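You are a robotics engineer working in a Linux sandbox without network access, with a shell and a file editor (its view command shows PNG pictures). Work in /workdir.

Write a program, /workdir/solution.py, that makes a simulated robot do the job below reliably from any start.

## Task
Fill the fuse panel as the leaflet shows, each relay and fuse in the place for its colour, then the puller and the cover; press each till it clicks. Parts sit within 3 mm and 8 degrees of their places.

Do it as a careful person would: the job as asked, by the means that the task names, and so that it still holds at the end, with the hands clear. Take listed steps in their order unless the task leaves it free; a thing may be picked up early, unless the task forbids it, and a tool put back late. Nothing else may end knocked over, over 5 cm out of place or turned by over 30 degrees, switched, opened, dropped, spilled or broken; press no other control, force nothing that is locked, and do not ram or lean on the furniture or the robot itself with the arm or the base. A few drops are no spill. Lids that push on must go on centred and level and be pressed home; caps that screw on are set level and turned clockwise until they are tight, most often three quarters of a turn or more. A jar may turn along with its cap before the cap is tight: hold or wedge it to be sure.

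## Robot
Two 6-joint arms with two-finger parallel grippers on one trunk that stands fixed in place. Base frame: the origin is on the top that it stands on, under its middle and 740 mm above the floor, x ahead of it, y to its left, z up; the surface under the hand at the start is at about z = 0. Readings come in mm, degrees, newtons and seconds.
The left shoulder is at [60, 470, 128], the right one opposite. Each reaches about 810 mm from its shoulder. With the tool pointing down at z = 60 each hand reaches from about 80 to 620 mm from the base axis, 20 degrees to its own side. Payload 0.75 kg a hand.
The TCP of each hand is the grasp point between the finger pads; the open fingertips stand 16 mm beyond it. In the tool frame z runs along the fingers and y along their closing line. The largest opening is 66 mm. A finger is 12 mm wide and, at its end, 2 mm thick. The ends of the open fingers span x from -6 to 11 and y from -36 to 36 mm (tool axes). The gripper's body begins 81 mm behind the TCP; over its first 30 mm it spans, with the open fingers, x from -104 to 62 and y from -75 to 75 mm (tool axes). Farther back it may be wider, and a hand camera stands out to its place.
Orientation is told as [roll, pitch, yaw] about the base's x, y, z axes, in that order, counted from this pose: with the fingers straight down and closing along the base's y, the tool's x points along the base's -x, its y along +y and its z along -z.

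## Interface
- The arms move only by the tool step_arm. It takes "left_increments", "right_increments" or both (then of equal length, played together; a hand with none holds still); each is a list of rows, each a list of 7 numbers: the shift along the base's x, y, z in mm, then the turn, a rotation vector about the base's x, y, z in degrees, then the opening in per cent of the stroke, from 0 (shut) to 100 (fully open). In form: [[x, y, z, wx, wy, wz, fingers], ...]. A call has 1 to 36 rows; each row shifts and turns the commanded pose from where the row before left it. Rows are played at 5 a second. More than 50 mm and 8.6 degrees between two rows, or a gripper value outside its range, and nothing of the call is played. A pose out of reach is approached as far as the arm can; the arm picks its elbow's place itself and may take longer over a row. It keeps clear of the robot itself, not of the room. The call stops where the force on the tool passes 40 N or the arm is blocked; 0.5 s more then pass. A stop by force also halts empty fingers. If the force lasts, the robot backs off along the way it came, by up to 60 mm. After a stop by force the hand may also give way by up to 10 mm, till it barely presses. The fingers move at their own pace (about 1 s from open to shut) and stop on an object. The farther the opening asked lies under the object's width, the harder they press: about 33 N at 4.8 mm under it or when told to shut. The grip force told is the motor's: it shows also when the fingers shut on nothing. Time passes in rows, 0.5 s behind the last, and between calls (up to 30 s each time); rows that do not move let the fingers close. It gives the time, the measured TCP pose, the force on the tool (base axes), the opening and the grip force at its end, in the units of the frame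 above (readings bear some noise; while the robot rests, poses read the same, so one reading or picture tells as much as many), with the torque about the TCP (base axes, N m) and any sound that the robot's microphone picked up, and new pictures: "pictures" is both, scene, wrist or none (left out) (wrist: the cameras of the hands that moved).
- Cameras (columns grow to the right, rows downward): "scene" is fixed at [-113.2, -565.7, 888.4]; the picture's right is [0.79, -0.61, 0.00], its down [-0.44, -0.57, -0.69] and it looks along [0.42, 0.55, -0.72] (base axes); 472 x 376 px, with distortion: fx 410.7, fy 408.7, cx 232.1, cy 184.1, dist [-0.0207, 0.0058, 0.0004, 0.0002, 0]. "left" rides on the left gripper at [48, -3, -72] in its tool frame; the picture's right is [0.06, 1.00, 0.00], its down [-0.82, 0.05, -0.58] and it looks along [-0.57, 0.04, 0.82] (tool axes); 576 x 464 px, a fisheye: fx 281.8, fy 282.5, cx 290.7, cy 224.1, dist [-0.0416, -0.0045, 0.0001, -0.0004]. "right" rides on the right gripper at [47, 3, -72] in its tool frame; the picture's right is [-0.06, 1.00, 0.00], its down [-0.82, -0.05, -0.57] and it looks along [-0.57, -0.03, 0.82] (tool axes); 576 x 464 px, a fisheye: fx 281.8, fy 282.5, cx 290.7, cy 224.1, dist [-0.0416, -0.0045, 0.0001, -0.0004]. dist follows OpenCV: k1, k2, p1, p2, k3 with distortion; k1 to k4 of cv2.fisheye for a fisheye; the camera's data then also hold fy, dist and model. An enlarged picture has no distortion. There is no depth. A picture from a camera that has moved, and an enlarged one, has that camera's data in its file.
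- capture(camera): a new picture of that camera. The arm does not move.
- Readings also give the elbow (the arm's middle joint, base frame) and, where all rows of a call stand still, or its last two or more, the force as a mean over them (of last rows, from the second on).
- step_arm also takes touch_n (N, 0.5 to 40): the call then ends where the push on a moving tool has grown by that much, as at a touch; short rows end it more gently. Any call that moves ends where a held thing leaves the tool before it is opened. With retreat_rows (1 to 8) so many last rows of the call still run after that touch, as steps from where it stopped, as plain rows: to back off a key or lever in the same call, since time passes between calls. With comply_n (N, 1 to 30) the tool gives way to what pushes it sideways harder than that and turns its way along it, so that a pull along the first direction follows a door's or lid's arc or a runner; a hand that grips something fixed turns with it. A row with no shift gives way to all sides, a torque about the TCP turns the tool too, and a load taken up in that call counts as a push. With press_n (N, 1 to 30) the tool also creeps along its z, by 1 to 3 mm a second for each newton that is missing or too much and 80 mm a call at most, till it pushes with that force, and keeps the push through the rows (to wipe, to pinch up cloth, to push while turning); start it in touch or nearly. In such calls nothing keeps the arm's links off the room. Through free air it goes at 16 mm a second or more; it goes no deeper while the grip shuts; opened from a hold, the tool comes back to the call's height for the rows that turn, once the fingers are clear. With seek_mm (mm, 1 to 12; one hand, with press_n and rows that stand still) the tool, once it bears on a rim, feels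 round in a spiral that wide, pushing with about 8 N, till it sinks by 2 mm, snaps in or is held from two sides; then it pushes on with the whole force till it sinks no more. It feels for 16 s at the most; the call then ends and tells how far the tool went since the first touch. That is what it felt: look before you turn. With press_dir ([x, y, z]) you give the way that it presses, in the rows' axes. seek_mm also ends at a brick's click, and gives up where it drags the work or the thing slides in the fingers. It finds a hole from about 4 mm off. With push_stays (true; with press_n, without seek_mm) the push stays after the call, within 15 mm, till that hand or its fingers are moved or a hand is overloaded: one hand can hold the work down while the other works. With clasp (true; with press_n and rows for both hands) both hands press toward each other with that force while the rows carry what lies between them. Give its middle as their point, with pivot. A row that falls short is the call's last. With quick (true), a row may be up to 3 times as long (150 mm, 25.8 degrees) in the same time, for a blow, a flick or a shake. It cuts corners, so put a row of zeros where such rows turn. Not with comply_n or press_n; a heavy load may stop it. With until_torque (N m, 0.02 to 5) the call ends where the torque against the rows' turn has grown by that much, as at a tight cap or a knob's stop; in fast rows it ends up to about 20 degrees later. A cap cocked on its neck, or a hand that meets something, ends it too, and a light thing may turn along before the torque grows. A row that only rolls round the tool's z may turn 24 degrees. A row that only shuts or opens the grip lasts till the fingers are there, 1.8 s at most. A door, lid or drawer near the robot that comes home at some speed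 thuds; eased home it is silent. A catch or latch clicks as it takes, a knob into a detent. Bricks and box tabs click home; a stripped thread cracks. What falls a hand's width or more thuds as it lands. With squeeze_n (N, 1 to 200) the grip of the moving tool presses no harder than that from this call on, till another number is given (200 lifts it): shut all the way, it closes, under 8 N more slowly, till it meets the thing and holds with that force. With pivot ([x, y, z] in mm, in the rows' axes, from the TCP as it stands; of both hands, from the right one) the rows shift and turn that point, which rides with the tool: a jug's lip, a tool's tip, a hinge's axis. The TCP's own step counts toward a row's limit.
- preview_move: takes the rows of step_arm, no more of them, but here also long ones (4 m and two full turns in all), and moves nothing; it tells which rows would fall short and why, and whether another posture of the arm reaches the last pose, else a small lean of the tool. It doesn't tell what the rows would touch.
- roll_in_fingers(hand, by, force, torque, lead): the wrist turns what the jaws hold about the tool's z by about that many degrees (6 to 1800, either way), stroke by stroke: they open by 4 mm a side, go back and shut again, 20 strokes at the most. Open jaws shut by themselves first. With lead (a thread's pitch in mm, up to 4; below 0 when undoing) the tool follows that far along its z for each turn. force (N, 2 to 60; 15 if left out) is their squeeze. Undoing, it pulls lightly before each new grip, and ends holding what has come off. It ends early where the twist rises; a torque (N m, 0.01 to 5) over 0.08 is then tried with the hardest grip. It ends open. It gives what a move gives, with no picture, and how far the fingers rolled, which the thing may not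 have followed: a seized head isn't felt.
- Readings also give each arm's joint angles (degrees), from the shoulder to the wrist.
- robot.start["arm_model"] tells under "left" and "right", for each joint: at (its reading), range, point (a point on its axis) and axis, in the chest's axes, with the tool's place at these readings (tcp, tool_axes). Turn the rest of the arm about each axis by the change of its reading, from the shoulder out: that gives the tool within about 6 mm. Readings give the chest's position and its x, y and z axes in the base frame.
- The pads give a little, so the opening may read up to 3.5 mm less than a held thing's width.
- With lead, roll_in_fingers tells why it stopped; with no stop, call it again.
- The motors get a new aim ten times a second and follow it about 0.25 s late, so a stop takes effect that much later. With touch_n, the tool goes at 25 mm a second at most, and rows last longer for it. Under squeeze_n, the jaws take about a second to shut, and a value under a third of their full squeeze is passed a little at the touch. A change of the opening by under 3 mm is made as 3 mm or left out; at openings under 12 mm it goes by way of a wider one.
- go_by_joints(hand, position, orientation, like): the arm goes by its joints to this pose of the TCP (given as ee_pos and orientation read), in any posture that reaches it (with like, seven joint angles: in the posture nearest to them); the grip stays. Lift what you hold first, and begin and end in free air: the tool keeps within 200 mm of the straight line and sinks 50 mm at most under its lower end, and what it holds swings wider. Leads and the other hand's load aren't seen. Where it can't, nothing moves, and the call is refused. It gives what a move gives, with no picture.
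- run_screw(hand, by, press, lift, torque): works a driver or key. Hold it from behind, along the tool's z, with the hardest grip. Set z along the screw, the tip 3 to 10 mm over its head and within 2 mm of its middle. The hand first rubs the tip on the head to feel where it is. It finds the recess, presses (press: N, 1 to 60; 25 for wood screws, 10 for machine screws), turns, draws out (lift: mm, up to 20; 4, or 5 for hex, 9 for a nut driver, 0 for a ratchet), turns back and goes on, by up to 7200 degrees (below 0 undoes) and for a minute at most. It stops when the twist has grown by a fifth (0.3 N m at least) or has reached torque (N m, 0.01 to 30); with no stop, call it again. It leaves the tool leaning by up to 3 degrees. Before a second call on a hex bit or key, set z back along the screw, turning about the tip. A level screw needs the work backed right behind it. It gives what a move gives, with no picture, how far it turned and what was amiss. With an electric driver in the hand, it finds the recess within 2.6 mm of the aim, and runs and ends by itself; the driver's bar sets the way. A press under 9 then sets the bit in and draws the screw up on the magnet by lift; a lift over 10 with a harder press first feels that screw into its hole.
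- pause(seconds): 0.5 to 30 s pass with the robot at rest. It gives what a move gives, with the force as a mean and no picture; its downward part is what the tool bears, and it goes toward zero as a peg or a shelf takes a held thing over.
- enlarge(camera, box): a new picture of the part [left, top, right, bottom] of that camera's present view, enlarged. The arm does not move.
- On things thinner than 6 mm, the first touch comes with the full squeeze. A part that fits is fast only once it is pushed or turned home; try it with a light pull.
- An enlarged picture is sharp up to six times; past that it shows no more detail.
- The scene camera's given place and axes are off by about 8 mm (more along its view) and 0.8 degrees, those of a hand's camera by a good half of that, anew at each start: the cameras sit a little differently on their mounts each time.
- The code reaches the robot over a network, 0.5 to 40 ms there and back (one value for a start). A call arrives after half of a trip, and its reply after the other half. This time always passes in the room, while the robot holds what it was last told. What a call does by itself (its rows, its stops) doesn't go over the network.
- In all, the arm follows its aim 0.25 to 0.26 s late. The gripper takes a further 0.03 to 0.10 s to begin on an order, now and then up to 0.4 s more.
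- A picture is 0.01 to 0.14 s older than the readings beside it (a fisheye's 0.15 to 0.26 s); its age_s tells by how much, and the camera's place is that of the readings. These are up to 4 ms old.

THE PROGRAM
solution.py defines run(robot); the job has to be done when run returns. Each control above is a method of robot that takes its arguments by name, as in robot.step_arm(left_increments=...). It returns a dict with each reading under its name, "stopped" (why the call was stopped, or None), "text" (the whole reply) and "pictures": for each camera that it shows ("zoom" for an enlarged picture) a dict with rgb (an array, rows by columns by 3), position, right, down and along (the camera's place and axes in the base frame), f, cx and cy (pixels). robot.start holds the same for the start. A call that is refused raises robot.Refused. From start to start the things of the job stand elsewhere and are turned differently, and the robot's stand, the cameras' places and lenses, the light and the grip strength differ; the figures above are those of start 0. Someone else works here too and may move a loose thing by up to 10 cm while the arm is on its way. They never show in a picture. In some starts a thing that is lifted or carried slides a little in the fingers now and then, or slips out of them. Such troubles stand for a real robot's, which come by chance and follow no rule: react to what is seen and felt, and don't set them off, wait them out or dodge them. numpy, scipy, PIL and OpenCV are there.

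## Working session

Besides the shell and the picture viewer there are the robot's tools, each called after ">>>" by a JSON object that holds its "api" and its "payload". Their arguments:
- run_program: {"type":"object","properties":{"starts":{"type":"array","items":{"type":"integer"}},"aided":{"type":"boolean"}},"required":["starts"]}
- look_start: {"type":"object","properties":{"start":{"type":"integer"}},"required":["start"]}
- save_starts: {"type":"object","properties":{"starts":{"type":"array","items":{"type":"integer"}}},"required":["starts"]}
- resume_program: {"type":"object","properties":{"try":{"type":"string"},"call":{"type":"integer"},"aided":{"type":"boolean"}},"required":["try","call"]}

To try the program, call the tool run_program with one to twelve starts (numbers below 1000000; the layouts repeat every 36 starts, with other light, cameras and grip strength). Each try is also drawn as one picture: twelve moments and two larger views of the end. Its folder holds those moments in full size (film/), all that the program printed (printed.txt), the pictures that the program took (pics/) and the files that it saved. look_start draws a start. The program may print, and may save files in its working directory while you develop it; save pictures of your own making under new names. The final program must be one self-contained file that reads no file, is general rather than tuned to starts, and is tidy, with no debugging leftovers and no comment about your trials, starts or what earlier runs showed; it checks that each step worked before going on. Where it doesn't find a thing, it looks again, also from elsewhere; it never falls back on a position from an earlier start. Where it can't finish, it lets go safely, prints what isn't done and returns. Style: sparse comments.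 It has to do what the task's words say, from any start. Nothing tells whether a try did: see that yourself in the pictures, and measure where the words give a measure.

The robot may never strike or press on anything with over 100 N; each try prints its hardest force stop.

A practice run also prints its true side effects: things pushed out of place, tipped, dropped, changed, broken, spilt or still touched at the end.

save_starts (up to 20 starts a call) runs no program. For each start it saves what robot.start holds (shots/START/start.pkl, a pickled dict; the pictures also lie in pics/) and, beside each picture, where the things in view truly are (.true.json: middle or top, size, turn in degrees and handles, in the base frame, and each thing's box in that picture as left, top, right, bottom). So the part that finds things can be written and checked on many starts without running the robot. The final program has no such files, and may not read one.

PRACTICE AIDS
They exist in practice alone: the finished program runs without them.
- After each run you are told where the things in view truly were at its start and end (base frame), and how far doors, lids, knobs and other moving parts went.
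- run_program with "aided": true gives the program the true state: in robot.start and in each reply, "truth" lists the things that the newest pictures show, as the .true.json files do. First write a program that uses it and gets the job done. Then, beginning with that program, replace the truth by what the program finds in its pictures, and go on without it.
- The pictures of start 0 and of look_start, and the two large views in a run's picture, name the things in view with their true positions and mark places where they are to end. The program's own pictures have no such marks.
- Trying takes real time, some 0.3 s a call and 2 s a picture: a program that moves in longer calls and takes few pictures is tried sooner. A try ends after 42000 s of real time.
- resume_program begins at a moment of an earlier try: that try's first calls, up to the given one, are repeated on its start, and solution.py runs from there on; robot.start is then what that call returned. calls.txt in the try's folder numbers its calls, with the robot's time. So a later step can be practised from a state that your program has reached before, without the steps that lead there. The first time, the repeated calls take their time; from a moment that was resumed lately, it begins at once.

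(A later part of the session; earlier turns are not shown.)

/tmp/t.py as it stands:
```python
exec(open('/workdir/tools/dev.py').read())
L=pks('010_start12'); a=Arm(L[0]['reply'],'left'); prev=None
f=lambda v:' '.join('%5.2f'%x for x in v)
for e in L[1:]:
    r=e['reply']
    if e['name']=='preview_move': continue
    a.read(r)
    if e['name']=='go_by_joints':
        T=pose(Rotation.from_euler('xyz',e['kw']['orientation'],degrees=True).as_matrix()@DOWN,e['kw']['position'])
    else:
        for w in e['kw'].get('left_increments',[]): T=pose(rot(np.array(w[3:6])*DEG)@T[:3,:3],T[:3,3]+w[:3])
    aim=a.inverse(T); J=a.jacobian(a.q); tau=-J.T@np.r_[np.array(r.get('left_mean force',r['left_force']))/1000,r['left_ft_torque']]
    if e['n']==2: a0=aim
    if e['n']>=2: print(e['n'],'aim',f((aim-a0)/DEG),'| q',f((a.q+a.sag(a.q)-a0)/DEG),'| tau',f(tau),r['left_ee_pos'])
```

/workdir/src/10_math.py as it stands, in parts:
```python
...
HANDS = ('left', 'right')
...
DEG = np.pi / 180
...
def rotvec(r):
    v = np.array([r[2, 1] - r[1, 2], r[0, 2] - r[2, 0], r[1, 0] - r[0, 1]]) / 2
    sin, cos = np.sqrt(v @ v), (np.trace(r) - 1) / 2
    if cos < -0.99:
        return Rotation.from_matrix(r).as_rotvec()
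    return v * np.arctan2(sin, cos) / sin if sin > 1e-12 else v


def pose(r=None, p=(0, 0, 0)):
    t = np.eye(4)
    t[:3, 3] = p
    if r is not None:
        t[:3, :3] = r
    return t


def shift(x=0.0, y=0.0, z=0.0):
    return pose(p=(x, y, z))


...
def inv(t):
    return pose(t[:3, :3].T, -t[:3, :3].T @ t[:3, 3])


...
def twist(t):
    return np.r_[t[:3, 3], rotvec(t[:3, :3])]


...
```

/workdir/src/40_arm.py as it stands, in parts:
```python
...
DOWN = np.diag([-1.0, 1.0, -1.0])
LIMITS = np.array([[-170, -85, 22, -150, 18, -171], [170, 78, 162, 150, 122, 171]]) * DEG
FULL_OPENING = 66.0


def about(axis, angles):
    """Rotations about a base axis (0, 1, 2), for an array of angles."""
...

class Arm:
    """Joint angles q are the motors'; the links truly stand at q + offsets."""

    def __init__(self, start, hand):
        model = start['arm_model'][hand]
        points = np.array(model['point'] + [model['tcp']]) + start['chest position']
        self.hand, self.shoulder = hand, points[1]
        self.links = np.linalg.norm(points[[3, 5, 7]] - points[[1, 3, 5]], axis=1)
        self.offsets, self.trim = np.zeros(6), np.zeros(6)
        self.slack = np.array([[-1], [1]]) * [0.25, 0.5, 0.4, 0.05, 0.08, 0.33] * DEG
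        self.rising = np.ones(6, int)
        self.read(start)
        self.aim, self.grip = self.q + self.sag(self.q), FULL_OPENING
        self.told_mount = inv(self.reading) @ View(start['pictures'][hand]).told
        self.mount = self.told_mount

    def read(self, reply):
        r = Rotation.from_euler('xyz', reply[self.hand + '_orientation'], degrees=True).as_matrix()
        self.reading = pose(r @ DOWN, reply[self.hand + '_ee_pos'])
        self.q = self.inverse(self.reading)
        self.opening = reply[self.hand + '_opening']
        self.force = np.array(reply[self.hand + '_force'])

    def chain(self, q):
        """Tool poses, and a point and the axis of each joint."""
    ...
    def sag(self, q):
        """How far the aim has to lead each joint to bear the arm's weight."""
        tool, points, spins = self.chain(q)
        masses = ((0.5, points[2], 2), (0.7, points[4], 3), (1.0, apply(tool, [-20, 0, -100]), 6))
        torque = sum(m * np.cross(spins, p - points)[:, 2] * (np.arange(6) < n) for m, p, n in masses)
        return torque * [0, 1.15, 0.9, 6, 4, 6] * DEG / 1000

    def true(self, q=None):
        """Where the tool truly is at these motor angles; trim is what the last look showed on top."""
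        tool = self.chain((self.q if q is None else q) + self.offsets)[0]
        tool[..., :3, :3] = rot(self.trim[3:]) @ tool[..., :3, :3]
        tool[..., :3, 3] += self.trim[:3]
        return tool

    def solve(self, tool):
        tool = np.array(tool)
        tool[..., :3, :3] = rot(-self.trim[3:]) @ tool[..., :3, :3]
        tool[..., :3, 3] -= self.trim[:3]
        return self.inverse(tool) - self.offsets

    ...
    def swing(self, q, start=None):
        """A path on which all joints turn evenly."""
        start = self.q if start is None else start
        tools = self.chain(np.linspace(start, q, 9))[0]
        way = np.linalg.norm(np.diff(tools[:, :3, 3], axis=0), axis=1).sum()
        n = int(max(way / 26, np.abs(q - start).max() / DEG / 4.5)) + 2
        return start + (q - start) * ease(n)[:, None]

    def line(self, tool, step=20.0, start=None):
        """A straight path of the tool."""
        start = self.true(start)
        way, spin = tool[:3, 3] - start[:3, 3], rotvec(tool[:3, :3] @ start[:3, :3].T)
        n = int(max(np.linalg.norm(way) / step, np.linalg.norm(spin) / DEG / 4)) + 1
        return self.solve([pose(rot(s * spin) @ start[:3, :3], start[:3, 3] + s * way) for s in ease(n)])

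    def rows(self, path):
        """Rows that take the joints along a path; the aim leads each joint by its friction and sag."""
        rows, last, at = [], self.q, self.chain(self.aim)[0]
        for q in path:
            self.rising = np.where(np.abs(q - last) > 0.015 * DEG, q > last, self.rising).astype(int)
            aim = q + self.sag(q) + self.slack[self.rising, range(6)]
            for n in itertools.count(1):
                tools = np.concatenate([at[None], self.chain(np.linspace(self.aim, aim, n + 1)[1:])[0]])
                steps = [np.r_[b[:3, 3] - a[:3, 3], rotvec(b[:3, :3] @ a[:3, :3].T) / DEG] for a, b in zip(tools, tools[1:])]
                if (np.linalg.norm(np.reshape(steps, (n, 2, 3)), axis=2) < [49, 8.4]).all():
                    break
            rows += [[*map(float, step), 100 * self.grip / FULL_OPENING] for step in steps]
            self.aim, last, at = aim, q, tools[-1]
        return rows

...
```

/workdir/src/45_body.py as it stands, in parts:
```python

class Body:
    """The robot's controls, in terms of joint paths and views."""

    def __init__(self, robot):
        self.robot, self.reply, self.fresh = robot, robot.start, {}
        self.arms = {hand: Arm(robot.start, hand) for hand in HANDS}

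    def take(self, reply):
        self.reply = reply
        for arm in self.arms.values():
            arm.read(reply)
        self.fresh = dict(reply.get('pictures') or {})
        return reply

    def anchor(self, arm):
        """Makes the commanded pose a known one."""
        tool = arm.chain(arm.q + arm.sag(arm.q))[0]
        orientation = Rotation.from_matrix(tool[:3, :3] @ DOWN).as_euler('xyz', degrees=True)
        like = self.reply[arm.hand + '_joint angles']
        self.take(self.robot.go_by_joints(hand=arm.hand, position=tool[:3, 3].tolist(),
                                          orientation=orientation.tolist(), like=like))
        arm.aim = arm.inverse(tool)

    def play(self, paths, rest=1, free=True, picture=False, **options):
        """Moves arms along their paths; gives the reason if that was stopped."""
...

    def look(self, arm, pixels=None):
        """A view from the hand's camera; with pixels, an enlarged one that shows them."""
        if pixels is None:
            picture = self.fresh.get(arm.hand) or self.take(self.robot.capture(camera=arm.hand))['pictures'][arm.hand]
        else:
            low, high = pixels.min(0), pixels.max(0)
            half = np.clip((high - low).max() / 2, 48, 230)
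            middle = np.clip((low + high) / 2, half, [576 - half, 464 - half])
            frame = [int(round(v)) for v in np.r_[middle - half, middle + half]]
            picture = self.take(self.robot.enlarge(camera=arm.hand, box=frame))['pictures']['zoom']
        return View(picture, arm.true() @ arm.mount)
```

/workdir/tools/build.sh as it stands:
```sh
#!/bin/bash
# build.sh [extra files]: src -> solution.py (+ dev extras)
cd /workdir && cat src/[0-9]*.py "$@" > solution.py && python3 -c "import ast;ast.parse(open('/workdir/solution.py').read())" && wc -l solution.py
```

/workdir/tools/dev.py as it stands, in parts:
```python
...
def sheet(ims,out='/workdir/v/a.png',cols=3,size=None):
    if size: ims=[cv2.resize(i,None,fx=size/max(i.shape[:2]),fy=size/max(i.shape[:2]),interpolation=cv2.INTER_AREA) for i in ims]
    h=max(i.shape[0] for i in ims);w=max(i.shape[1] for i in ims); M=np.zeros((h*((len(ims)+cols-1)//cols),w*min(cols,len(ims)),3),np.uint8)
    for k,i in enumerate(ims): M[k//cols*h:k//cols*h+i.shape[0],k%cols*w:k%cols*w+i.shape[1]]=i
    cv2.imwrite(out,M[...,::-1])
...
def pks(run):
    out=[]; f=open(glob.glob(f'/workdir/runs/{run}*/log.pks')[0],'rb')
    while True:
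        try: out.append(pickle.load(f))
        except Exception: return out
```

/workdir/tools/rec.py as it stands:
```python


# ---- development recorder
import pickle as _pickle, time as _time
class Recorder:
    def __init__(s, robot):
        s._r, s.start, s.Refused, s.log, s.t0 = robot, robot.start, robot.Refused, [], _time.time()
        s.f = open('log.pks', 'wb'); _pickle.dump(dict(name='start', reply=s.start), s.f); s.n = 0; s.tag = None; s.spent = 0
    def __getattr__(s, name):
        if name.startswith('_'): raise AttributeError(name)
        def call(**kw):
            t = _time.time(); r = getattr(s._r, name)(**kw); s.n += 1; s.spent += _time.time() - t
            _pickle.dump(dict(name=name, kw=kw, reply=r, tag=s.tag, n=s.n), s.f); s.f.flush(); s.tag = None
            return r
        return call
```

```bash
cd /workdir && sed -i "s/'| tau',f(tau))/'| tau',f(tau),r['left_ee_pos'])/" /tmp/t.py && python3 /tmp/t.py
```

```text
2 aim  0.00  0.00  0.00  0.00  0.00  0.00 | q  0.24 -0.44 -0.51  0.23  0.18 -0.09 | tau -0.33  0.96  0.82 -0.17  0.06 -0.11 [300.8, 120.4, 200.1]
3 aim  0.00  0.00  0.00  0.00  0.00  0.00 | q  0.21 -0.41 -0.48  0.29  0.20 -0.12 | tau -0.23  1.10  0.87 -0.08  0.01 -0.04 [300.7, 120.5, 199.7]
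4 aim  0.00  0.00  0.00  0.00  0.00  0.00 | q  0.18 -0.44 -0.37  0.29  0.13 -0.15 | tau -0.17  0.98  0.76 -0.11 -0.03 -0.10 [300.4, 120.5, 199.4]
5 aim  0.00  0.00  0.00  0.00  0.00  0.00 | q  0.14 -0.39 -0.38  0.34  0.18 -0.19 | tau -0.19  0.84  0.59 -0.09 -0.08 -0.07 [300.3, 120.5, 199.1]
6 aim  0.00  0.00  0.00  0.00  0.00  0.00 | q  0.17 -0.36 -0.39  0.26  0.20 -0.06 | tau -0.32  1.03  0.59 -0.14 -0.13 -0.03 [300.2, 120.5, 198.9]
7 aim  0.00  0.00  0.00  0.00  0.00  0.00 | q  0.20 -0.35 -0.32  0.26  0.13 -0.03 | tau -0.17  0.76  0.38 -0.03 -0.17 -0.04 [300.4, 120.6, 198.5]
8 aim  0.00  0.00  0.00  0.00  0.00  0.00 | q  0.16 -0.30 -0.35  0.32  0.20 -0.07 | tau -0.09  0.75  0.41 -0.04 -0.14 -0.08 [300.3, 120.6, 198.3]
9 aim  0.00  0.00  0.00  0.00  0.00  0.00 | q  0.16 -0.30 -0.33  0.32  0.18 -0.07 | tau -0.17  0.67  0.36 -0.08 -0.13 -0.05 [300.3, 120.6, 198.2]
10 aim  0.00  0.00  0.00  0.00  0.00  0.00 | q  0.15 -0.31 -0.28  0.32  0.14 -0.08 | tau -0.16  0.67  0.30 -0.05 -0.17 -0.01 [300.2, 120.6, 198.0]
11 aim  0.00  0.00  0.00  0.00  0.00  0.00 | q  0.13 -0.31 -0.27  0.32  0.12 -0.10 | tau -0.17  0.73  0.30 -0.07 -0.21 -0.07 [300.1, 120.5, 197.9]
12 aim  0.00  0.00  0.00  0.00  0.00  0.00 | q  0.12 -0.32 -0.22  0.32  0.08 -0.11 | tau -0.23  0.57  0.18 -0.09 -0.22 -0.05 [300.0, 120.5, 197.7]
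13 aim  0.00  0.00 -0.00 -0.00  0.00  0.00 | q  0.10 -0.31 -0.21  0.32  0.06 -0.13 | tau -0.02  0.51  0.20 -0.02 -0.17 -0.08 [299.9, 120.4, 197.6]
14 aim  0.00  0.00 -0.00 -0.00  0.00  0.00 | q  0.11 -0.21 -0.33  0.29  0.22 -0.12 | tau -0.09  0.53  0.10 -0.03 -0.24 -0.05 [299.9, 120.4, 197.5]
15 aim  0.00  0.00 -0.00 -0.00  0.00  0.00 | q  0.11 -0.21 -0.31  0.29  0.20 -0.12 | tau -0.14  0.47  0.12 -0.05 -0.19 -0.04 [299.9, 120.4, 197.4]
16 aim  0.00  0.00 -0.01 -0.00  0.00  0.00 | q  0.09 -0.26 -0.22  0.29  0.16 -0.15 | tau -0.15  0.44  0.06 -0.06 -0.22 -0.06 [299.6, 120.5, 197.3]
17 aim  0.01  0.01 -0.01 -0.00  0.00  0.01 | q  0.09 -0.26 -0.20  0.29  0.14 -0.15 | tau -0.13  0.45  0.00 -0.03 -0.27 -0.04 [299.6, 120.5, 197.2]
18 aim  0.01  0.01 -0.01 -0.00  0.00  0.01 | q  0.07 -0.27 -0.15  0.29  0.10 -0.16 | tau -0.20  0.36 -0.03 -0.11 -0.24 -0.07 [299.5, 120.5, 197.0]
19 aim  0.01  0.01 -0.01 -0.00  0.00  0.01 | q  0.07 -0.27 -0.15  0.29  0.10 -0.16 | tau -0.21  0.45  0.01 -0.14 -0.26 -0.07 [299.5, 120.5, 197.0]
20 aim  0.01  0.01 -0.01 -0.00  0.00  0.01 | q  0.07 -0.26 -0.15  0.29  0.09 -0.16 | tau -0.17  0.35 -0.01 -0.09 -0.24 -0.03 [299.5, 120.4, 196.9]
21 aim  0.04  0.04 -0.06 -0.00  0.02  0.04 | q  0.03 -0.21 -0.20  0.35  0.17 -0.20 | tau -0.09  0.36  0.03 -0.05 -0.16 -0.04 [299.4, 120.4, 196.8]
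22 aim  0.08  0.08 -0.11 -0.00  0.03  0.08 | q  0.06 -0.20 -0.21  0.35  0.18 -0.17 | tau -0.05  0.23 -0.07 -0.03 -0.20 -0.05 [299.6, 120.5, 196.8]
23 aim  0.11  0.11 -0.16 -0.00  0.05  0.11 | q  0.06 -0.20 -0.21  0.35  0.18 -0.17 | tau -0.12 -0.17 -1.16 -0.03 -0.72  0.01 [299.6, 120.5, 196.8]
24 aim  0.14  0.15 -0.21 -0.00  0.06  0.14 | q  0.05 -0.19 -0.23  0.35  0.18 -0.18 | tau -0.23 -0.14 -1.11 -0.08 -0.74  0.01 [299.6, 120.4, 196.8]
25 aim  0.18  0.18 -0.25 -0.00  0.07  0.18 | q  0.05 -0.19 -0.23  0.35  0.18 -0.18 | tau -0.04 -0.26 -1.39  0.01 -0.87  0.02 [299.6, 120.4, 196.8]
26 aim  0.21  0.22 -0.30 -0.00  0.09  0.21 | q  0.05 -0.19 -0.23  0.35  0.18 -0.18 | tau  0.10 -0.13 -1.32  0.09 -0.90  0.01 [299.6, 120.4, 196.8]
27 aim  0.24  0.25 -0.35 -0.00  0.10  0.24 | q  0.06 -0.16 -0.27  0.35  0.20 -0.18 | tau  0.01 -0.17 -1.23  0.06 -0.78  0.03 [299.7, 120.3, 196.8]
28 aim  0.28  0.28 -0.40 -0.00  0.12  0.28 | q  0.06 -0.16 -0.27  0.35  0.20 -0.18 | tau -0.16 -0.14 -1.08 -0.06 -0.69  0.00 [299.7, 120.3, 196.8]
29 aim  0.31  0.32 -0.45 -0.00  0.13  0.31 | q  0.06 -0.16 -0.27  0.35  0.20 -0.18 | tau  0.14 -0.22 -1.68  0.09 -1.11  0.02 [299.7, 120.3, 196.8]
30 aim  0.34  0.35 -0.50 -0.00  0.14  0.34 | q  0.07 -0.15 -0.29  0.35  0.20 -0.17 | tau  0.15 -0.21 -1.62  0.11 -1.08  0.04 [299.8, 120.3, 196.8]
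31 aim  0.38  0.39 -0.55 -0.00  0.16  0.38 | q  0.07 -0.12 -0.35  0.35  0.23 -0.16 | tau  0.13 -0.07 -1.53  0.14 -1.08  0.05 [299.9, 120.2, 196.9]
32 aim  0.41  0.42 -0.60 -0.00  0.17  0.41 | q  0.08 -0.11 -0.36  0.35  0.24 -0.15 | tau  0.19 -0.36 -1.60  0.13 -1.01  0.05 [300.0, 120.2, 196.9]
33 aim  0.44  0.46 -0.65 -0.00  0.19  0.44 | q  0.08 -0.11 -0.36  0.35  0.24 -0.15 | tau  0.08 -0.25 -1.36  0.08 -0.86  0.05 [300.0, 120.2, 196.9]
34 aim  0.48  0.49 -0.69 -0.01  0.20  0.48 | q  0.09 -0.10 -0.38  0.35  0.24 -0.14 | tau  0.11 -0.34 -1.73  0.09 -1.09  0.03 [300.1, 120.2, 196.9]
35 aim  0.51  0.53 -0.74 -0.01  0.22  0.51 | q  0.10  0.05 -0.53  0.32  0.38 -0.03 | tau  0.12 -0.31 -1.80  0.10 -1.15  0.08 [300.2, 120.0, 196.6]
36 aim  0.54  0.56 -0.79 -0.01  0.23  0.54 | q  0.07  0.18 -0.53  0.37  0.33 -0.16 | tau  0.10 -0.62 -2.46  0.06 -1.53  0.05 [300.4, 119.7, 195.6]
37 aim  0.54  0.56 -0.70 -0.01  0.14  0.54 | q  0.11  0.18 -0.53  0.32  0.25 -0.02 | tau  0.13 -0.32 -1.39  0.13 -0.98  0.08 [300.6, 119.5, 195.6]
38 aim  0.54  0.56 -0.61 -0.01  0.04  0.54 | q  0.12  0.19 -0.55  0.32  0.25 -0.11 | tau  0.17  0.01 -0.94  0.12 -0.80  0.07 [300.7, 119.5, 195.6]
39 aim  0.54  0.57 -0.51 -0.01 -0.05  0.54 | q  0.13  0.20 -0.56  0.32  0.26 -0.10 | tau  0.26  0.02 -0.90  0.13 -0.78  0.06 [300.8, 119.5, 195.6]
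40 aim  0.54  0.57 -0.42 -0.01 -0.15  0.54 | q  0.12  0.25 -0.62  0.35  0.12 -0.02 | tau  0.16  0.29 -0.63  0.10 -0.72  0.05 [301.2, 118.9, 195.5]
41 aim  0.54  0.57 -0.33 -0.01 -0.24  0.54 | q  0.13  0.25 -0.61  0.35  0.12 -0.10 | tau  0.20  0.11 -0.70  0.15 -0.68  0.07 [301.3, 119.0, 195.5]
42 aim  0.54  0.57 -0.24 -0.01 -0.34  0.54 | q  0.15  0.26 -0.61  0.35  0.11 -0.09 | tau  0.14  0.22 -0.62  0.12 -0.64  0.06 [301.4, 119.0, 195.4]
43 aim  0.54  0.58 -0.14 -0.01 -0.43  0.54 | q  0.15  0.24 -0.52  0.32 -0.18 -0.09 | tau  0.21  0.81  0.93  0.11  0.21  0.06 [301.7, 118.4, 195.1]
44 aim  0.54  0.58 -0.05 -0.01 -0.53  0.54 | q  0.16  0.25 -0.50  0.32 -0.21 -0.08 | tau  0.32  0.72  0.87  0.18  0.22  0.04 [301.8, 118.4, 194.9]
45 aim  0.54  0.58  0.04 -0.01 -0.62  0.54 | q  0.12  0.29 -0.35  0.40 -0.46 -0.12 | tau  0.12  0.78  0.93  0.11  0.26  0.07 [302.0, 118.1, 193.8]
46 aim  0.54  0.58  0.13 -0.01 -0.72  0.54 | q  0.17  0.32 -0.35  0.32 -0.43 -0.07 | tau  0.21  0.74  0.85  0.12  0.18  0.02 [302.0, 118.2, 193.6]
47 aim  0.54  0.59  0.22 -0.01 -0.81  0.54 | q  0.14  0.29 -0.27  0.40 -0.54 -0.10 | tau  0.19  0.93  1.09  0.12  0.28  0.06 [302.1, 118.2, 193.4]
48 aim  0.54  0.59  0.31 -0.01 -0.90  0.54 | q  0.19  0.32 -0.16  0.34 -0.76 -0.05 | tau  0.21  1.03  1.13  0.13  0.25  0.08 [302.5, 118.0, 192.6]
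49 aim  0.54  0.59  0.40 -0.01 -1.00  0.54 | q  0.20  0.30 -0.10  0.34 -0.81 -0.04 | tau  0.19  0.96  1.12  0.14  0.28  0.07 [302.5, 118.1, 192.4]
50 aim  0.54  0.60  0.49 -0.01 -1.09  0.54 | q  0.18  0.35  0.23  0.37 -0.97 -0.06 | tau  0.04  0.81  1.24  0.01  0.48  0.05 [302.1, 118.6, 190.3]
51 aim  0.54  0.60  0.58 -0.01 -1.19  0.54 | q  0.19  0.34  0.28  0.37 -0.99 -0.05 | tau  0.17  0.56  0.92  0.10  0.35  0.06 [302.1, 118.7, 190.2]
52 aim  0.54  0.60  0.67 -0.01 -1.28  0.54 | q  0.20  0.32  0.33  0.37 -1.04 -0.05 | tau  0.12  0.60  0.81  0.06  0.23  0.02 [302.1, 118.8, 190.0]
```

```bash
cd /workdir && cat > exp/e4.py <<'EOF'

def run(robot):
    robot=Recorder(robot); b=Body(robot); a=b.arms['left']; np.set_printoptions(precision=2,suppress=True,linewidth=170)
    b.anchor(a)
    def tool(x,y,z,yaw=0,tilt=0): return pose(about(2,yaw*DEG)@about(1,tilt*DEG)@DOWN,(x,y,z))
    b.play({a:a.swing(a.solve(tool(300,120,130)))},rest=1); rng=np.random.default_rng(0)
    def rows(aims,rest):
        out=[]
        for aim in aims:
            A,B=a.chain(a.aim)[0],a.chain(aim)[0]; a.aim=aim; out.append([*(B[:3,3]-A[:3,3]),*(rotvec(B[:3,:3]@A[:3,:3].T)/DEG),100])
        b.take(robot.step_arm(left_increments=out+[[0]*6+[100]]*rest))
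    def jointto(aim):
        T=a.chain(aim)[0]; d=aim/DEG; a.aim=aim
        b.take(robot.go_by_joints(hand='left',position=T[:3,3].tolist(),orientation=Rotation.from_matrix(T[:3,:3]@DOWN).as_euler('xyz',degrees=True).tolist(),like=[-d[0],d[1]-11.31,0,d[2]+11.31,-d[3],d[4],-d[5]]))
    back=np.array([1,-1.6,-1.4,-1,2,1.2])*DEG
    V={'one':lambda q:rows([q+back,q+back,q],2),
       'big':lambda q:rows([q+2.5*back,q+2.5*back,q],2),
       'ramp':lambda q:rows([q+back*1.5,q+back*1.5,q+back,q+back*.5,q+back*.2,q],2),
       'dither':lambda q:rows([q+back*s for s in (-1,-1,.8,.8,-.6,-.6,.45,.45,-.3,-.3,.2,-.1,0)],1),
       'joints':lambda q:(rows([q+2*back,q+2*back],0),jointto(q)),
       'same':lambda q:rows([q+back,q+back,q],2)}
    for name,f in V.items():
        E=[]
        for k in range(9):
            T=tool(*(np.array([300,120,130])+rng.normal(0,1.5,3)*(name!='same'))); f(a.solve(T)); E.append(np.r_[a.reading[:3,3]-T[:3,3],rotvec(a.reading[:3,:3]@T[:3,:3].T)/DEG])
        print(name,'mean',np.mean(E[1:],0),'sd',np.std(E[1:],0),flush=True)
EOF
tools/build.sh tools/rec.py exp/e4.py
```

```text
641 solution.py
```

>>> {"api": "run_program", "payload": {"starts": [12]}}

```text
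start 12: the program crashed; ended at 23 s after 16 calls; force stops 0; side effects: none; picture: runs/011_start12/film.png
truly, at the start (base frame, mm): cube relay middle [467.0, -66.0, 14.0], turned 124.0 degrees; cube relay middle [420.0, -160.0, 14.0], turned -90.0 degrees; cube relay middle [139.0, -22.0, 14.0], turned 132.0 degrees; slim relay middle [175.0, 77.0, 8.0], turned -45.0 degrees; slim relay middle [125.0, -95.0, 8.0], turned 70.0 degrees; maxi fuse middle [399.0, -49.0, 4.0], turned 173.0 degrees; maxi fuse middle [260.0, 128.0, 7.0], turned 90.0 degrees; maxi fuse middle [422.0, 68.0, 4.0], turned 119.0 degrees; maxi fuse middle [498.0, 326.0, 4.0], turned 104.0 degrees; maxi fuse middle [469.0, 150.0, 4.0], turned 47.0 degrees; maxi fuse middle [66.0, 102.0, 4.0], turned -136.0 degrees; maxi fuse middle [306.0, 129.0, 4.0], turned -7.0 degrees; maxi fuse middle [219.0, -53.0, 4.0], turned 99.0 degrees; fuse puller middle [317.0, -264.0, 25.0], turned -75.0 degrees; panel cover middle [256.0, 390.0, 38.0], turned -113.0 degrees; relay carrier middle [256.0, -253.0, 8.0], turned -75.0 degrees
truly, at the end (base frame, mm): cube relay middle [467.0, -66.0, 14.0], turned 124.0 degrees; cube relay middle [420.0, -160.0, 14.0], turned -90.0 degrees; cube relay middle [139.0, -22.0, 14.0], turned 132.0 degrees; slim relay middle [175.0, 77.0, 8.0], turned -45.0 degrees; slim relay middle [125.0, -95.0, 8.0], turned 70.0 degrees; maxi fuse middle [399.0, -49.0, 4.0], turned 173.0 degrees; maxi fuse middle [260.0, 128.0, 7.0], turned 90.0 degrees; maxi fuse middle [422.0, 68.0, 4.0], turned 119.0 degrees; maxi fuse middle [498.0, 326.0, 4.0], turned 104.0 degrees; maxi fuse middle [469.0, 150.0, 4.0], turned 47.0 degrees; maxi fuse middle [66.0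, 102.0, 4.0], turned -136.0 degrees; maxi fuse middle [306.0, 129.0, 4.0], turned -7.0 degrees; maxi fuse middle [219.0, -53.0, 4.0], turned 99.0 degrees; fuse puller middle [317.0, -264.0, 25.0], turned -75.0 degrees; panel cover middle [256.0, 390.0, 38.0], turned -113.0 degrees; spare fuse middle [325.0, 168.0, 21.0], turned -90.0 degrees
one mean [ 0.98  2.58 -3.38  0.37  0.45  0.09] sd [0.45 0.92 0.61 0.14 0.05 0.11]
Traceback (most recent call last):
  File "solution.py", line 640, in run
    T=tool(*(np.array([300,120,130])+rng.normal(0,1.5,3)*(name!='same'))); f(a.solve(T)); E.append(np.r_[a.reading[:3,3]-T[:3,3],rotvec(a.reading[:3,:3]@T[:3,:3].T)/DEG])
                                                                           ~^^^^^^^^^^^^
  File "solution.py", line 632, in <lambda>
    'big':lambda q:rows([q+2.5*back,q+2.5*back,q],2),
                   ~~~~^^^^^^^^^^^^^^^^^^^^^^^^^^^^^
  File "solution.py", line 626, in rows
    b.take(robot.step_arm(left_increments=out+[[0]*6+[100]]*rest))
           ~~~~~~~~~~~~~~^^^^^^^^^^^^^^^^^^^^^^^^^^^^^^^^^^^^^^^^
  File "solution.py", line 612, in call
    t = _time.time(); r = getattr(s._r, name)(**kw); s.n += 1; s.spent += _time.time() - t
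                          ~~~~~~~~~~~~~~~~~~~^^^^^^
Refused: row 1 steps farther than a row can; nothing moved
```

```bash
cd /workdir && sed -i "s/'big':lambda q:rows(\[q+2.5\*back,q+2.5\*back,q\],2)/'big':lambda q:rows([q+1.7*back,q+1.7*back,q],2)/; s/rows(\[q+2\*back,q+2\*back\],0)/rows([q+1.5*back,q+1.5*back],0)/; s/for s in (-1,-1,.8,.8/for s in (-.9,-.9,.8,.8/" exp/e4.py && tools/build.sh tools/rec.py exp/e4.py
```

```text
641 solution.py
```

>>> {"api": "run_program", "payload": {"starts": [12]}}

```text
start 12: the program ran to its end; ended at 110 s after 65 calls; force stops 0; side effects: none; picture: runs/012_start12/film.png
truly, at the start (base frame, mm): cube relay middle [467.0, -66.0, 14.0], turned 124.0 degrees; cube relay middle [420.0, -160.0, 14.0], turned -90.0 degrees; cube relay middle [139.0, -22.0, 14.0], turned 132.0 degrees; slim relay middle [175.0, 77.0, 8.0], turned -45.0 degrees; slim relay middle [125.0, -95.0, 8.0], turned 70.0 degrees; maxi fuse middle [399.0, -49.0, 4.0], turned 173.0 degrees; maxi fuse middle [260.0, 128.0, 7.0], turned 90.0 degrees; maxi fuse middle [422.0, 68.0, 4.0], turned 119.0 degrees; maxi fuse middle [498.0, 326.0, 4.0], turned 104.0 degrees; maxi fuse middle [469.0, 150.0, 4.0], turned 47.0 degrees; maxi fuse middle [66.0, 102.0, 4.0], turned -136.0 degrees; maxi fuse middle [306.0, 129.0, 4.0], turned -7.0 degrees; maxi fuse middle [219.0, -53.0, 4.0], turned 99.0 degrees; fuse puller middle [317.0, -264.0, 25.0], turned -75.0 degrees; panel cover middle [256.0, 390.0, 38.0], turned -113.0 degrees; relay carrier middle [256.0, -253.0, 8.0], turned -75.0 degrees
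truly, at the end (base frame, mm): cube relay middle [467.0, -66.0, 14.0], turned 124.0 degrees; cube relay middle [420.0, -160.0, 14.0], turned -90.0 degrees; cube relay middle [139.0, -22.0, 14.0], turned 132.0 degrees; slim relay middle [175.0, 77.0, 8.0], turned -45.0 degrees; slim relay middle [125.0, -95.0, 8.0], turned 70.0 degrees; maxi fuse middle [399.0, -49.0, 4.0], turned 173.0 degrees; maxi fuse middle [260.0, 128.0, 7.0], turned 90.0 degrees; maxi fuse middle [422.0, 68.0, 4.0], turned 119.0 degrees; maxi fuse middle [498.0, 326.0, 4.0], turned 104.0 degrees; maxi fuse middle [469.0, 150.0, 4.0], turned 47.0 degrees; maxi fuse middle [66.0, 102.0, 4.0], turned -136.0 degrees; maxi fuse middle [306.0, 129.0, 4.0], turned -7.0 degrees; maxi fuse middle [219.0, -53.0, 4.0], turned 99.0 degrees; fuse puller middle [317.0, -264.0, 25.0], turned -75.0 degrees; panel cover middle [256.0, 390.0, 38.0], turned -113.0 degrees; spare fuse middle [325.0, 168.0, 21.0], turned -90.0 degrees
one mean [ 0.74  2.34 -3.27  0.36  0.48  0.21] sd [0.48 0.99 0.58 0.18 0.12 0.06]
big mean [ 0.61  1.63 -2.07  0.31  0.39 -0.06] sd [0.78 0.6  0.62 0.08 0.13 0.07]
ramp mean [ 1.46  2.11 -3.32  0.26  0.45  0.15] sd [0.56 0.41 0.47 0.16 0.09 0.07]
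dither mean [-1.27  2.32 -9.69  1.05  0.71  0.06] sd [0.84 0.75 0.84 0.14 0.13 0.09]
joints mean [ 0.79  1.78 -2.43  0.3   0.5  -0.04] sd [0.28 0.19 0.24 0.16 0.14 0.07]
same mean [ 1.26  2.2  -3.77  0.34  0.41  0.06] sd [0.4  0.58 0.83 0.07 0.08 0.1 ]
```

```bash
cd /workdir
python3 - <<'EOF'
import re
s=open('/workdir/src/40_arm.py').read()
s=s[:s.index("    def rows(self, path):")]+'''    def lead(self, q, sides):
        """The aim that brings the joints to q against sag, and against friction when they come from these sides."""
        return q + self.sag(q) + self.slack.mean(0) + sides * (self.slack[1] - self.slack[0]) / 2

    def rows(self, aims):
        rows, at = [], self.chain(self.aim)[0]
        for aim in aims:
            for n in itertools.count(1):
                tools = [at, *self.chain(np.linspace(self.aim, aim, n + 1)[1:])[0]]
                steps = [np.r_[b[:3, 3] - a[:3, 3], rotvec(b[:3, :3] @ a[:3, :3].T) / DEG] for a, b in zip(tools, tools[1:])]
                if (np.linalg.norm(np.reshape(steps, (n, 2, 3)), axis=2) < [49, 8.4]).all():
                    break
            rows += [[*map(float, step), 100 * self.grip / FULL_OPENING] for step in steps]
            self.aim, at = aim, tools[-1]
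        return rows

    def learn(self, sides):
        """Takes in how far the joints, having moved freely, stayed behind their aim."""
        miss = (self.aim - self.lead(self.q, sides)) * np.abs(sides)
        self.slack += miss * np.where(sides * [[-1], [1]] > 0, 1, 0.3)
        half = np.clip((self.slack[1] - self.slack[0]) / 2, FRICTION - 0.2 * DEG, FRICTION + 0.3 * DEG)
        edge = np.where(sides > 0, self.slack[1] - half, np.where(sides < 0, self.slack[0] + half, self.slack.mean(0)))
        self.slack = np.array([edge - half, edge + half])
'''
s=s.replace("        self.slack = np.array([[-1], [1]]) * [0.25, 0.5, 0.4, 0.05, 0.08, 0.33] * DEG\n        self.rising = np.ones(6, int)\n","        self.slack = np.array([-FRICTION, FRICTION])\n")
s=s.replace("FULL_OPENING = 66.0\n","FRICTION = np.array([0.27, 0.55, 0.45, 0.1, 0.12, 0.33]) * DEG  # by how much a joint trails its aim\nFULL_OPENING = 66.0\n")
s=s.replace('''class Arm:''','''def sides_of(change):
    return np.sign(change) * (np.abs(change) > 0.1 * DEG)


class Arm:''')
open('/workdir/src/40_arm.py','w').write(s)
s=open('/workdir/src/45_body.py').read()
a=s.index("    def anchor(self"); b=s.index("    def look(")
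s=s[:a]+'''    def glide(self, arm, q, sides=None):
        """A short move by the joints, which ends more exactly than rows do; gives the reason if stopped."""
        arm.aim = arm.lead(q, sides_of(q - arm.q) if sides is None else sides)
        tool = arm.chain(arm.aim)[0]
        orientation = Rotation.from_matrix(tool[:3, :3] @ DOWN).as_euler('xyz', degrees=True)
        reply = self.take(self.robot.go_by_joints(hand=arm.hand, position=tool[:3, 3].tolist(),
                                                  orientation=orientation.tolist(),
                                                  like=self.reply[arm.hand + '_joint angles']))
        return reply['stopped']

    def play(self, paths, rest=0, picture=False, **options):
        """Moves arms along their joint paths; gives the reason if that was stopped."""
        rows = {}
        for arm, path in paths.items():
            steps = np.diff([arm.q, *path], axis=0)
            sides = np.sign(steps) * np.abs(sides_of(np.abs(steps).sum(0)))
            rows[arm] = arm.rows([arm.lead(q, s) for q, s in zip(path, sides)])
        count = max(map(len, rows.values())) + rest
        for arm in paths:
            rows[arm] += [[0] * 6 + [100 * arm.grip / FULL_OPENING]] * (count - len(rows[arm]))
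        for i in range(0, count, 36):
            shots = {'pictures': 'wrist'} if picture and i + 36 >= count else {}
            moves = {arm.hand + '_increments': r[i:i + 36] for arm, r in rows.items()}
            reply = self.take(self.robot.step_arm(**moves, **shots, **options))
            if reply['stopped']:
                for arm in paths:
                    self.glide(arm, arm.q)
                return reply['stopped']
        return None

    def line_up(self, arm, tool, goal, within, tries=4):
        """Brings the tool exactly to a pose, each joint coming from the side that the stroke to the goal goes on with."""
        q = arm.solve(tool)
        stroke = arm.solve(goal) - q
        sides = np.where(np.abs(stroke) > 0.1 * DEG, np.sign(stroke), np.where(q > arm.q, 1, -1))
        run_up = np.abs(stroke) * 8 / np.linalg.norm(goal[:3, 3] - tool[:3, 3])
        for _ in range(tries):
            self.play({arm: [q - sides * np.maximum(run_up, RUN_UP)]})
            self.glide(arm, q, sides)
            arm.learn(sides)
            miss = twist(inv(tool @ shift(z=25)) @ arm.true() @ shift(z=25))
            if np.linalg.norm(miss * [1, 1, 0.5, 25, 25, 25]) < within:
                break
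        return miss

'''+s[b:]
s=s.replace("class Body:","RUN_UP = np.array([0.5, 0.6, 0.6, 0.8, 0.8, 1.0]) * DEG\n\n\nclass Body:",1)
open('/workdir/src/45_body.py','w').write(s)
EOF
cat > exp/e5.py <<'EOF'

def run(robot):
    robot=Recorder(robot); b=Body(robot); np.set_printoptions(precision=1,suppress=True,linewidth=170)
    def tool(x,y,z,yaw=0,tilt=0): return pose(about(2,yaw*DEG)@about(1,tilt*DEG)@DOWN,(x,y,z))
    for a in b.arms.values(): b.glide(a,a.q)
    a=b.arms['right']; b.play({a:a.swing(a.solve(tool(300,-400,220)))}); a=b.arms['left']
    rng=np.random.default_rng(1)
    for k in range(8):
        T=tool(rng.uniform(280,350),rng.uniform(0,200),110,rng.uniform(-100,100)); G=shift(z=-10)@T
        b.play({a:a.swing(a.solve(shift(z=15)@T))}); out=[]
        for j in range(3):
            out.append(b.line_up(a,T,G,.1,1)[:3])
        if k%2: b.glide(a,a.solve(G))
        else: b.play({a:[a.solve(G)]})
        print('glide' if k%2 else 'rows ',*out,'->',twist(inv(G@shift(z=25))@a.true()@shift(z=25))[:3],np.round(a.slack/DEG*100).astype(int).tolist())
        b.play({a:a.line(shift(z=30)@a.true())})
    print(robot.n,robot.spent)
EOF
tools/build.sh tools/rec.py exp/e5.py
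```

```text
644 solution.py
```

>>> {"api": "run_program", "payload": {"starts": [12,5]}}

```text
start 12: the program ran to its end; ended at 78 s after 75 calls; force stops 0; side effects: none; picture: runs/013_start12/film.png
truly, at the start (base frame, mm): cube relay middle [467.0, -66.0, 14.0], turned 124.0 degrees; cube relay middle [420.0, -160.0, 14.0], turned -90.0 degrees; cube relay middle [139.0, -22.0, 14.0], turned 132.0 degrees; slim relay middle [175.0, 77.0, 8.0], turned -45.0 degrees; slim relay middle [125.0, -95.0, 8.0], turned 70.0 degrees; maxi fuse middle [399.0, -49.0, 4.0], turned 173.0 degrees; maxi fuse middle [260.0, 128.0, 7.0], turned 90.0 degrees; maxi fuse middle [422.0, 68.0, 4.0], turned 119.0 degrees; maxi fuse middle [498.0, 326.0, 4.0], turned 104.0 degrees; maxi fuse middle [469.0, 150.0, 4.0], turned 47.0 degrees; maxi fuse middle [66.0, 102.0, 4.0], turned -136.0 degrees; maxi fuse middle [306.0, 129.0, 4.0], turned -7.0 degrees; maxi fuse middle [219.0, -53.0, 4.0], turned 99.0 degrees; fuse puller middle [317.0, -264.0, 25.0], turned -75.0 degrees; panel cover middle [256.0, 390.0, 38.0], turned -113.0 degrees; relay carrier middle [256.0, -253.0, 8.0], turned -75.0 degrees
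truly, at the end (base frame, mm): cube relay middle [467.0, -66.0, 14.0], turned 124.0 degrees; cube relay middle [420.0, -160.0, 14.0], turned -90.0 degrees; cube relay middle [139.0, -22.0, 14.0], turned 132.0 degrees; slim relay middle [175.0, 77.0, 8.0], turned -45.0 degrees; slim relay middle [125.0, -95.0, 8.0], turned 70.0 degrees; maxi fuse middle [399.0, -49.0, 4.0], turned 173.0 degrees; maxi fuse middle [260.0, 128.0, 7.0], turned 90.0 degrees; maxi fuse middle [422.0, 68.0, 4.0], turned 119.0 degrees; maxi fuse middle [498.0, 326.0, 4.0], turned 104.0 degrees; maxi fuse middle [469.0, 150.0, 4.0], turned 47.0 degrees; maxi fuse middle [66.0, 102.0, 4.0], turned -136.0 degrees; maxi fuse middle [306.0, 129.0, 4.0], turned -7.0 degrees; maxi fuse middle [219.0, -53.0, 4.0], turned 99.0 degrees; fuse puller middle [317.0, -264.0, 25.0], turned -75.0 degrees; panel cover middle [256.0, 390.0, 38.0], turned -113.0 degrees; spare fuse middle [325.0, 168.0, 21.0], turned -90.0 degrees
rows  [ 1.2  0.4 -0. ] [-0.7  0.3  0.2] [ 0.4 -0.2  0.5] -> [ 0.1  0.1 -0.9] [[-38, -56, -48, -1, -12, -43], [19, 52, 35, 9, 12, 9]]
glide [-0.1 -0.6 -1.5] [-0.2  0.3 -0.4] [-0.   0.2  0.5] -> [ 0.1  0.2 -0.6] [[-39, -49, -52, 2, 5, -23], [16, 75, 22, 10, 17, 3]]
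rows  [ 0.8 -0.  -0. ] [-1.4  0.2 -0. ] [ 0.7 -0.4  0.3] -> [-0.8 -0.1 -0.3] [[-34, -48, -55, -30, 22, -14], [25, 78, 12, 17, 22, 12]]
glide [-0.   0.3  0.5] [-1.1 -0.  -0.6] [ 1.4 -0.5  0.5] -> [-0.5 -0.4  0.2] [[-23, -53, -50, -34, 1, -6], [36, 60, 28, -11, 16, 39]]
rows  [ 0.2 -0.8 -0.1] [ 0.1  0.1 -0.4] [-0.2 -0.2 -0.1] -> [ 0.1 -0.2  0.7] [[-18, -51, -50, -43, 1, 5], [48, 68, 29, -4, 16, 69]]
glide [-0.2  0.5 -0.3] [ 0.1 -0.   0.2] [-0.4  0.3 -0.8] -> [-1.1  0.6  0.8] [[-28, -46, -53, -14, 8, -49], [28, 85, 17, 6, 18, 41]]
rows  [-0.6  0.4  1.1] [-0.3 -0.2 -0.2] [-0.5 -0.9  0.4] -> [-0.6  0.1  0.3] [[-39, -52, -51, -15, 9, -51], [19, 66, 24, -1, 18, 23]]
glide [0.3 1.  0.1] [-0.8 -0.7  0.3] [ 0.5  0.8 -0.4] -> [0.9 1.  0.3] [[-18, -54, -49, -39, -17, -33], [30, 59, 33, -8, 10, 52]]
75 51.12827777862549

start 5: the program ran to its end; ended at 79 s after 75 calls; force stops 0; side effects: none; picture: runs/013_start5/film.png
truly, at the start (base frame, mm): cube relay middle [465.0, -88.0, 14.0], turned 46.0 degrees; cube relay middle [200.0, 151.0, 14.0], turned 94.0 degrees; cube relay middle [323.0, -98.0, 19.0], turned -90.0 degrees; slim relay middle [155.0, -253.0, 8.0], turned 12.0 degrees; slim relay middle [152.0, 14.0, 8.0], turned -70.0 degrees; maxi fuse middle [401.0, 98.0, 4.0], turned 110.0 degrees; maxi fuse middle [329.0, 158.0, 12.0], turned 90.0 degrees; maxi fuse middle [482.0, 93.0, 4.0], turned 83.0 degrees; maxi fuse middle [447.0, 183.0, 4.0], turned -95.0 degrees; maxi fuse middle [220.0, -3.0, 4.0], turned -82.0 degrees; maxi fuse middle [470.0, -21.0, 4.0], turned 118.0 degrees; maxi fuse middle [189.0, 292.0, 4.0], turned 49.0 degrees; maxi fuse middle [512.0, 250.0, 4.0], turned -108.0 degrees; fuse puller middle [434.0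, -247.0, 25.0], turned -91.0 degrees; panel cover middle [384.0, 448.0, 38.0], turned -141.0 degrees; spare fuse middle [325.0, 218.0, 21.0], turned -90.0 degrees
truly, at the end (base frame, mm): cube relay middle [465.0, -88.0, 14.0], turned 46.0 degrees; cube relay middle [200.0, 151.0, 14.0], turned 94.0 degrees; cube relay middle [323.0, -98.0, 19.0], turned -90.0 degrees; slim relay middle [155.0, -253.0, 8.0], turned 12.0 degrees; slim relay middle [152.0, 14.0, 8.0], turned -70.0 degrees; maxi fuse middle [401.0, 98.0, 4.0], turned 110.0 degrees; maxi fuse middle [329.0, 158.0, 12.0], turned 90.0 degrees; maxi fuse middle [482.0, 93.0, 4.0], turned 83.0 degrees; maxi fuse middle [447.0, 183.0, 4.0], turned -95.0 degrees; maxi fuse middle [220.0, -3.0, 4.0], turned -82.0 degrees; maxi fuse middle [470.0, -21.0, 4.0], turned 118.0 degrees; maxi fuse middle [189.0, 292.0, 4.0], turned 49.0 degrees; maxi fuse middle [512.0, 250.0, 4.0], turned -108.0 degrees; fuse puller middle [434.0, -247.0, 25.0], turned -91.0 degrees; panel cover middle [384.0, 448.0, 38.0], turned -141.0 degrees; spare fuse middle [325.0, 218.0, 21.0], turned -90.0 degrees
rows  [-0.3 -0.7  0.4] [ 0.2  0.4 -0.4] [ 0.3  0.8 -0.1] -> [0.1 0.4 0.1] [[-38, -50, -51, -11, 14, -54], [28, 71, 25, 10, 20, 7]]
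glide [ 0.  -0.1 -0.8] [-0.1  0.8  0.3] [ 0.3 -1.5 -0.5] -> [ 1.4 -0.4  0.4] [[-28, -49, -47, -18, 5, -50], [34, 74, 39, 8, 17, 20]]
rows  [0.2 0.2 1. ] [-1.1  0.6 -0.5] [ 1.2 -0.5 -0.2] -> [-0.2  0.5  0.3] [[-26, -58, -34, -20, -53, -29], [34, 45, 81, 11, 0, 45]]
glide [-0.5  1.1  1.6] [-0.5 -0.5 -0.2] [ 0.4 -0.3 -0.6] -> [0.1 0.3 0.7] [[-47, -56, -41, -8, -21, -36], [27, 50, 57, 24, 9, 30]]
rows  [-0.   0.1  0.3] [ 0.5 -0.1  0.2] [ 0.  -0.5  0.4] -> [ 1.3  0.1 -0.9] [[-30, -58, -45, -30, -11, -17], [44, 46, 45, 6, 12, 45]]
glide [-1.2  1.5 -1.3] [-0.4 -0.4 -0.7] [0.1 0.6 0.4] -> [-0.2 -0.1 -0.5] [[-39, -48, -52, -29, 9, -55], [19, 77, 21, 8, 18, 13]]
rows  [ 1.3  0.8 -0. ] [ 0.  -0.1  0.1] [-0.2 -0.3 -0.3] -> [-1.  -0.3  1. ] [[-38, -53, -43, 1, -26, -51], [20, 62, 50, 17, 8, 26]]
glide [-0.1  1.3  1. ] [-0.  -1.1 -0.4] [ 0.1  0.5 -0.2] -> [0.1 0.7 0.7] [[-33, -50, -51, -18, -3, -42], [37, 73, 25, 11, 15, 52]]
75 49.697715282440186
```

```bash
cd /workdir && sed -i 's/self.slack += miss \* np.where(sides \* \[\[-1\], \[1\]\] > 0, 1, 0.3)/self.slack += miss * np.where(sides * [[-1], [1]] > 0, 0.5, 0.15)/' src/40_arm.py
cat > /tmp/t.py <<'EOF'
exec(open('/workdir/tools/dev.py').read())
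L=pks('008_start11'); ims=[]
for h in HANDS:
    for e in L:
        if e.get('tag')=='survey': ims.append(e['reply']['pictures'][h]['rgb'])
sheet(ims,cols=4,size=480)
EOF
python3 /tmp/t.py
```

```text
(no output)
```

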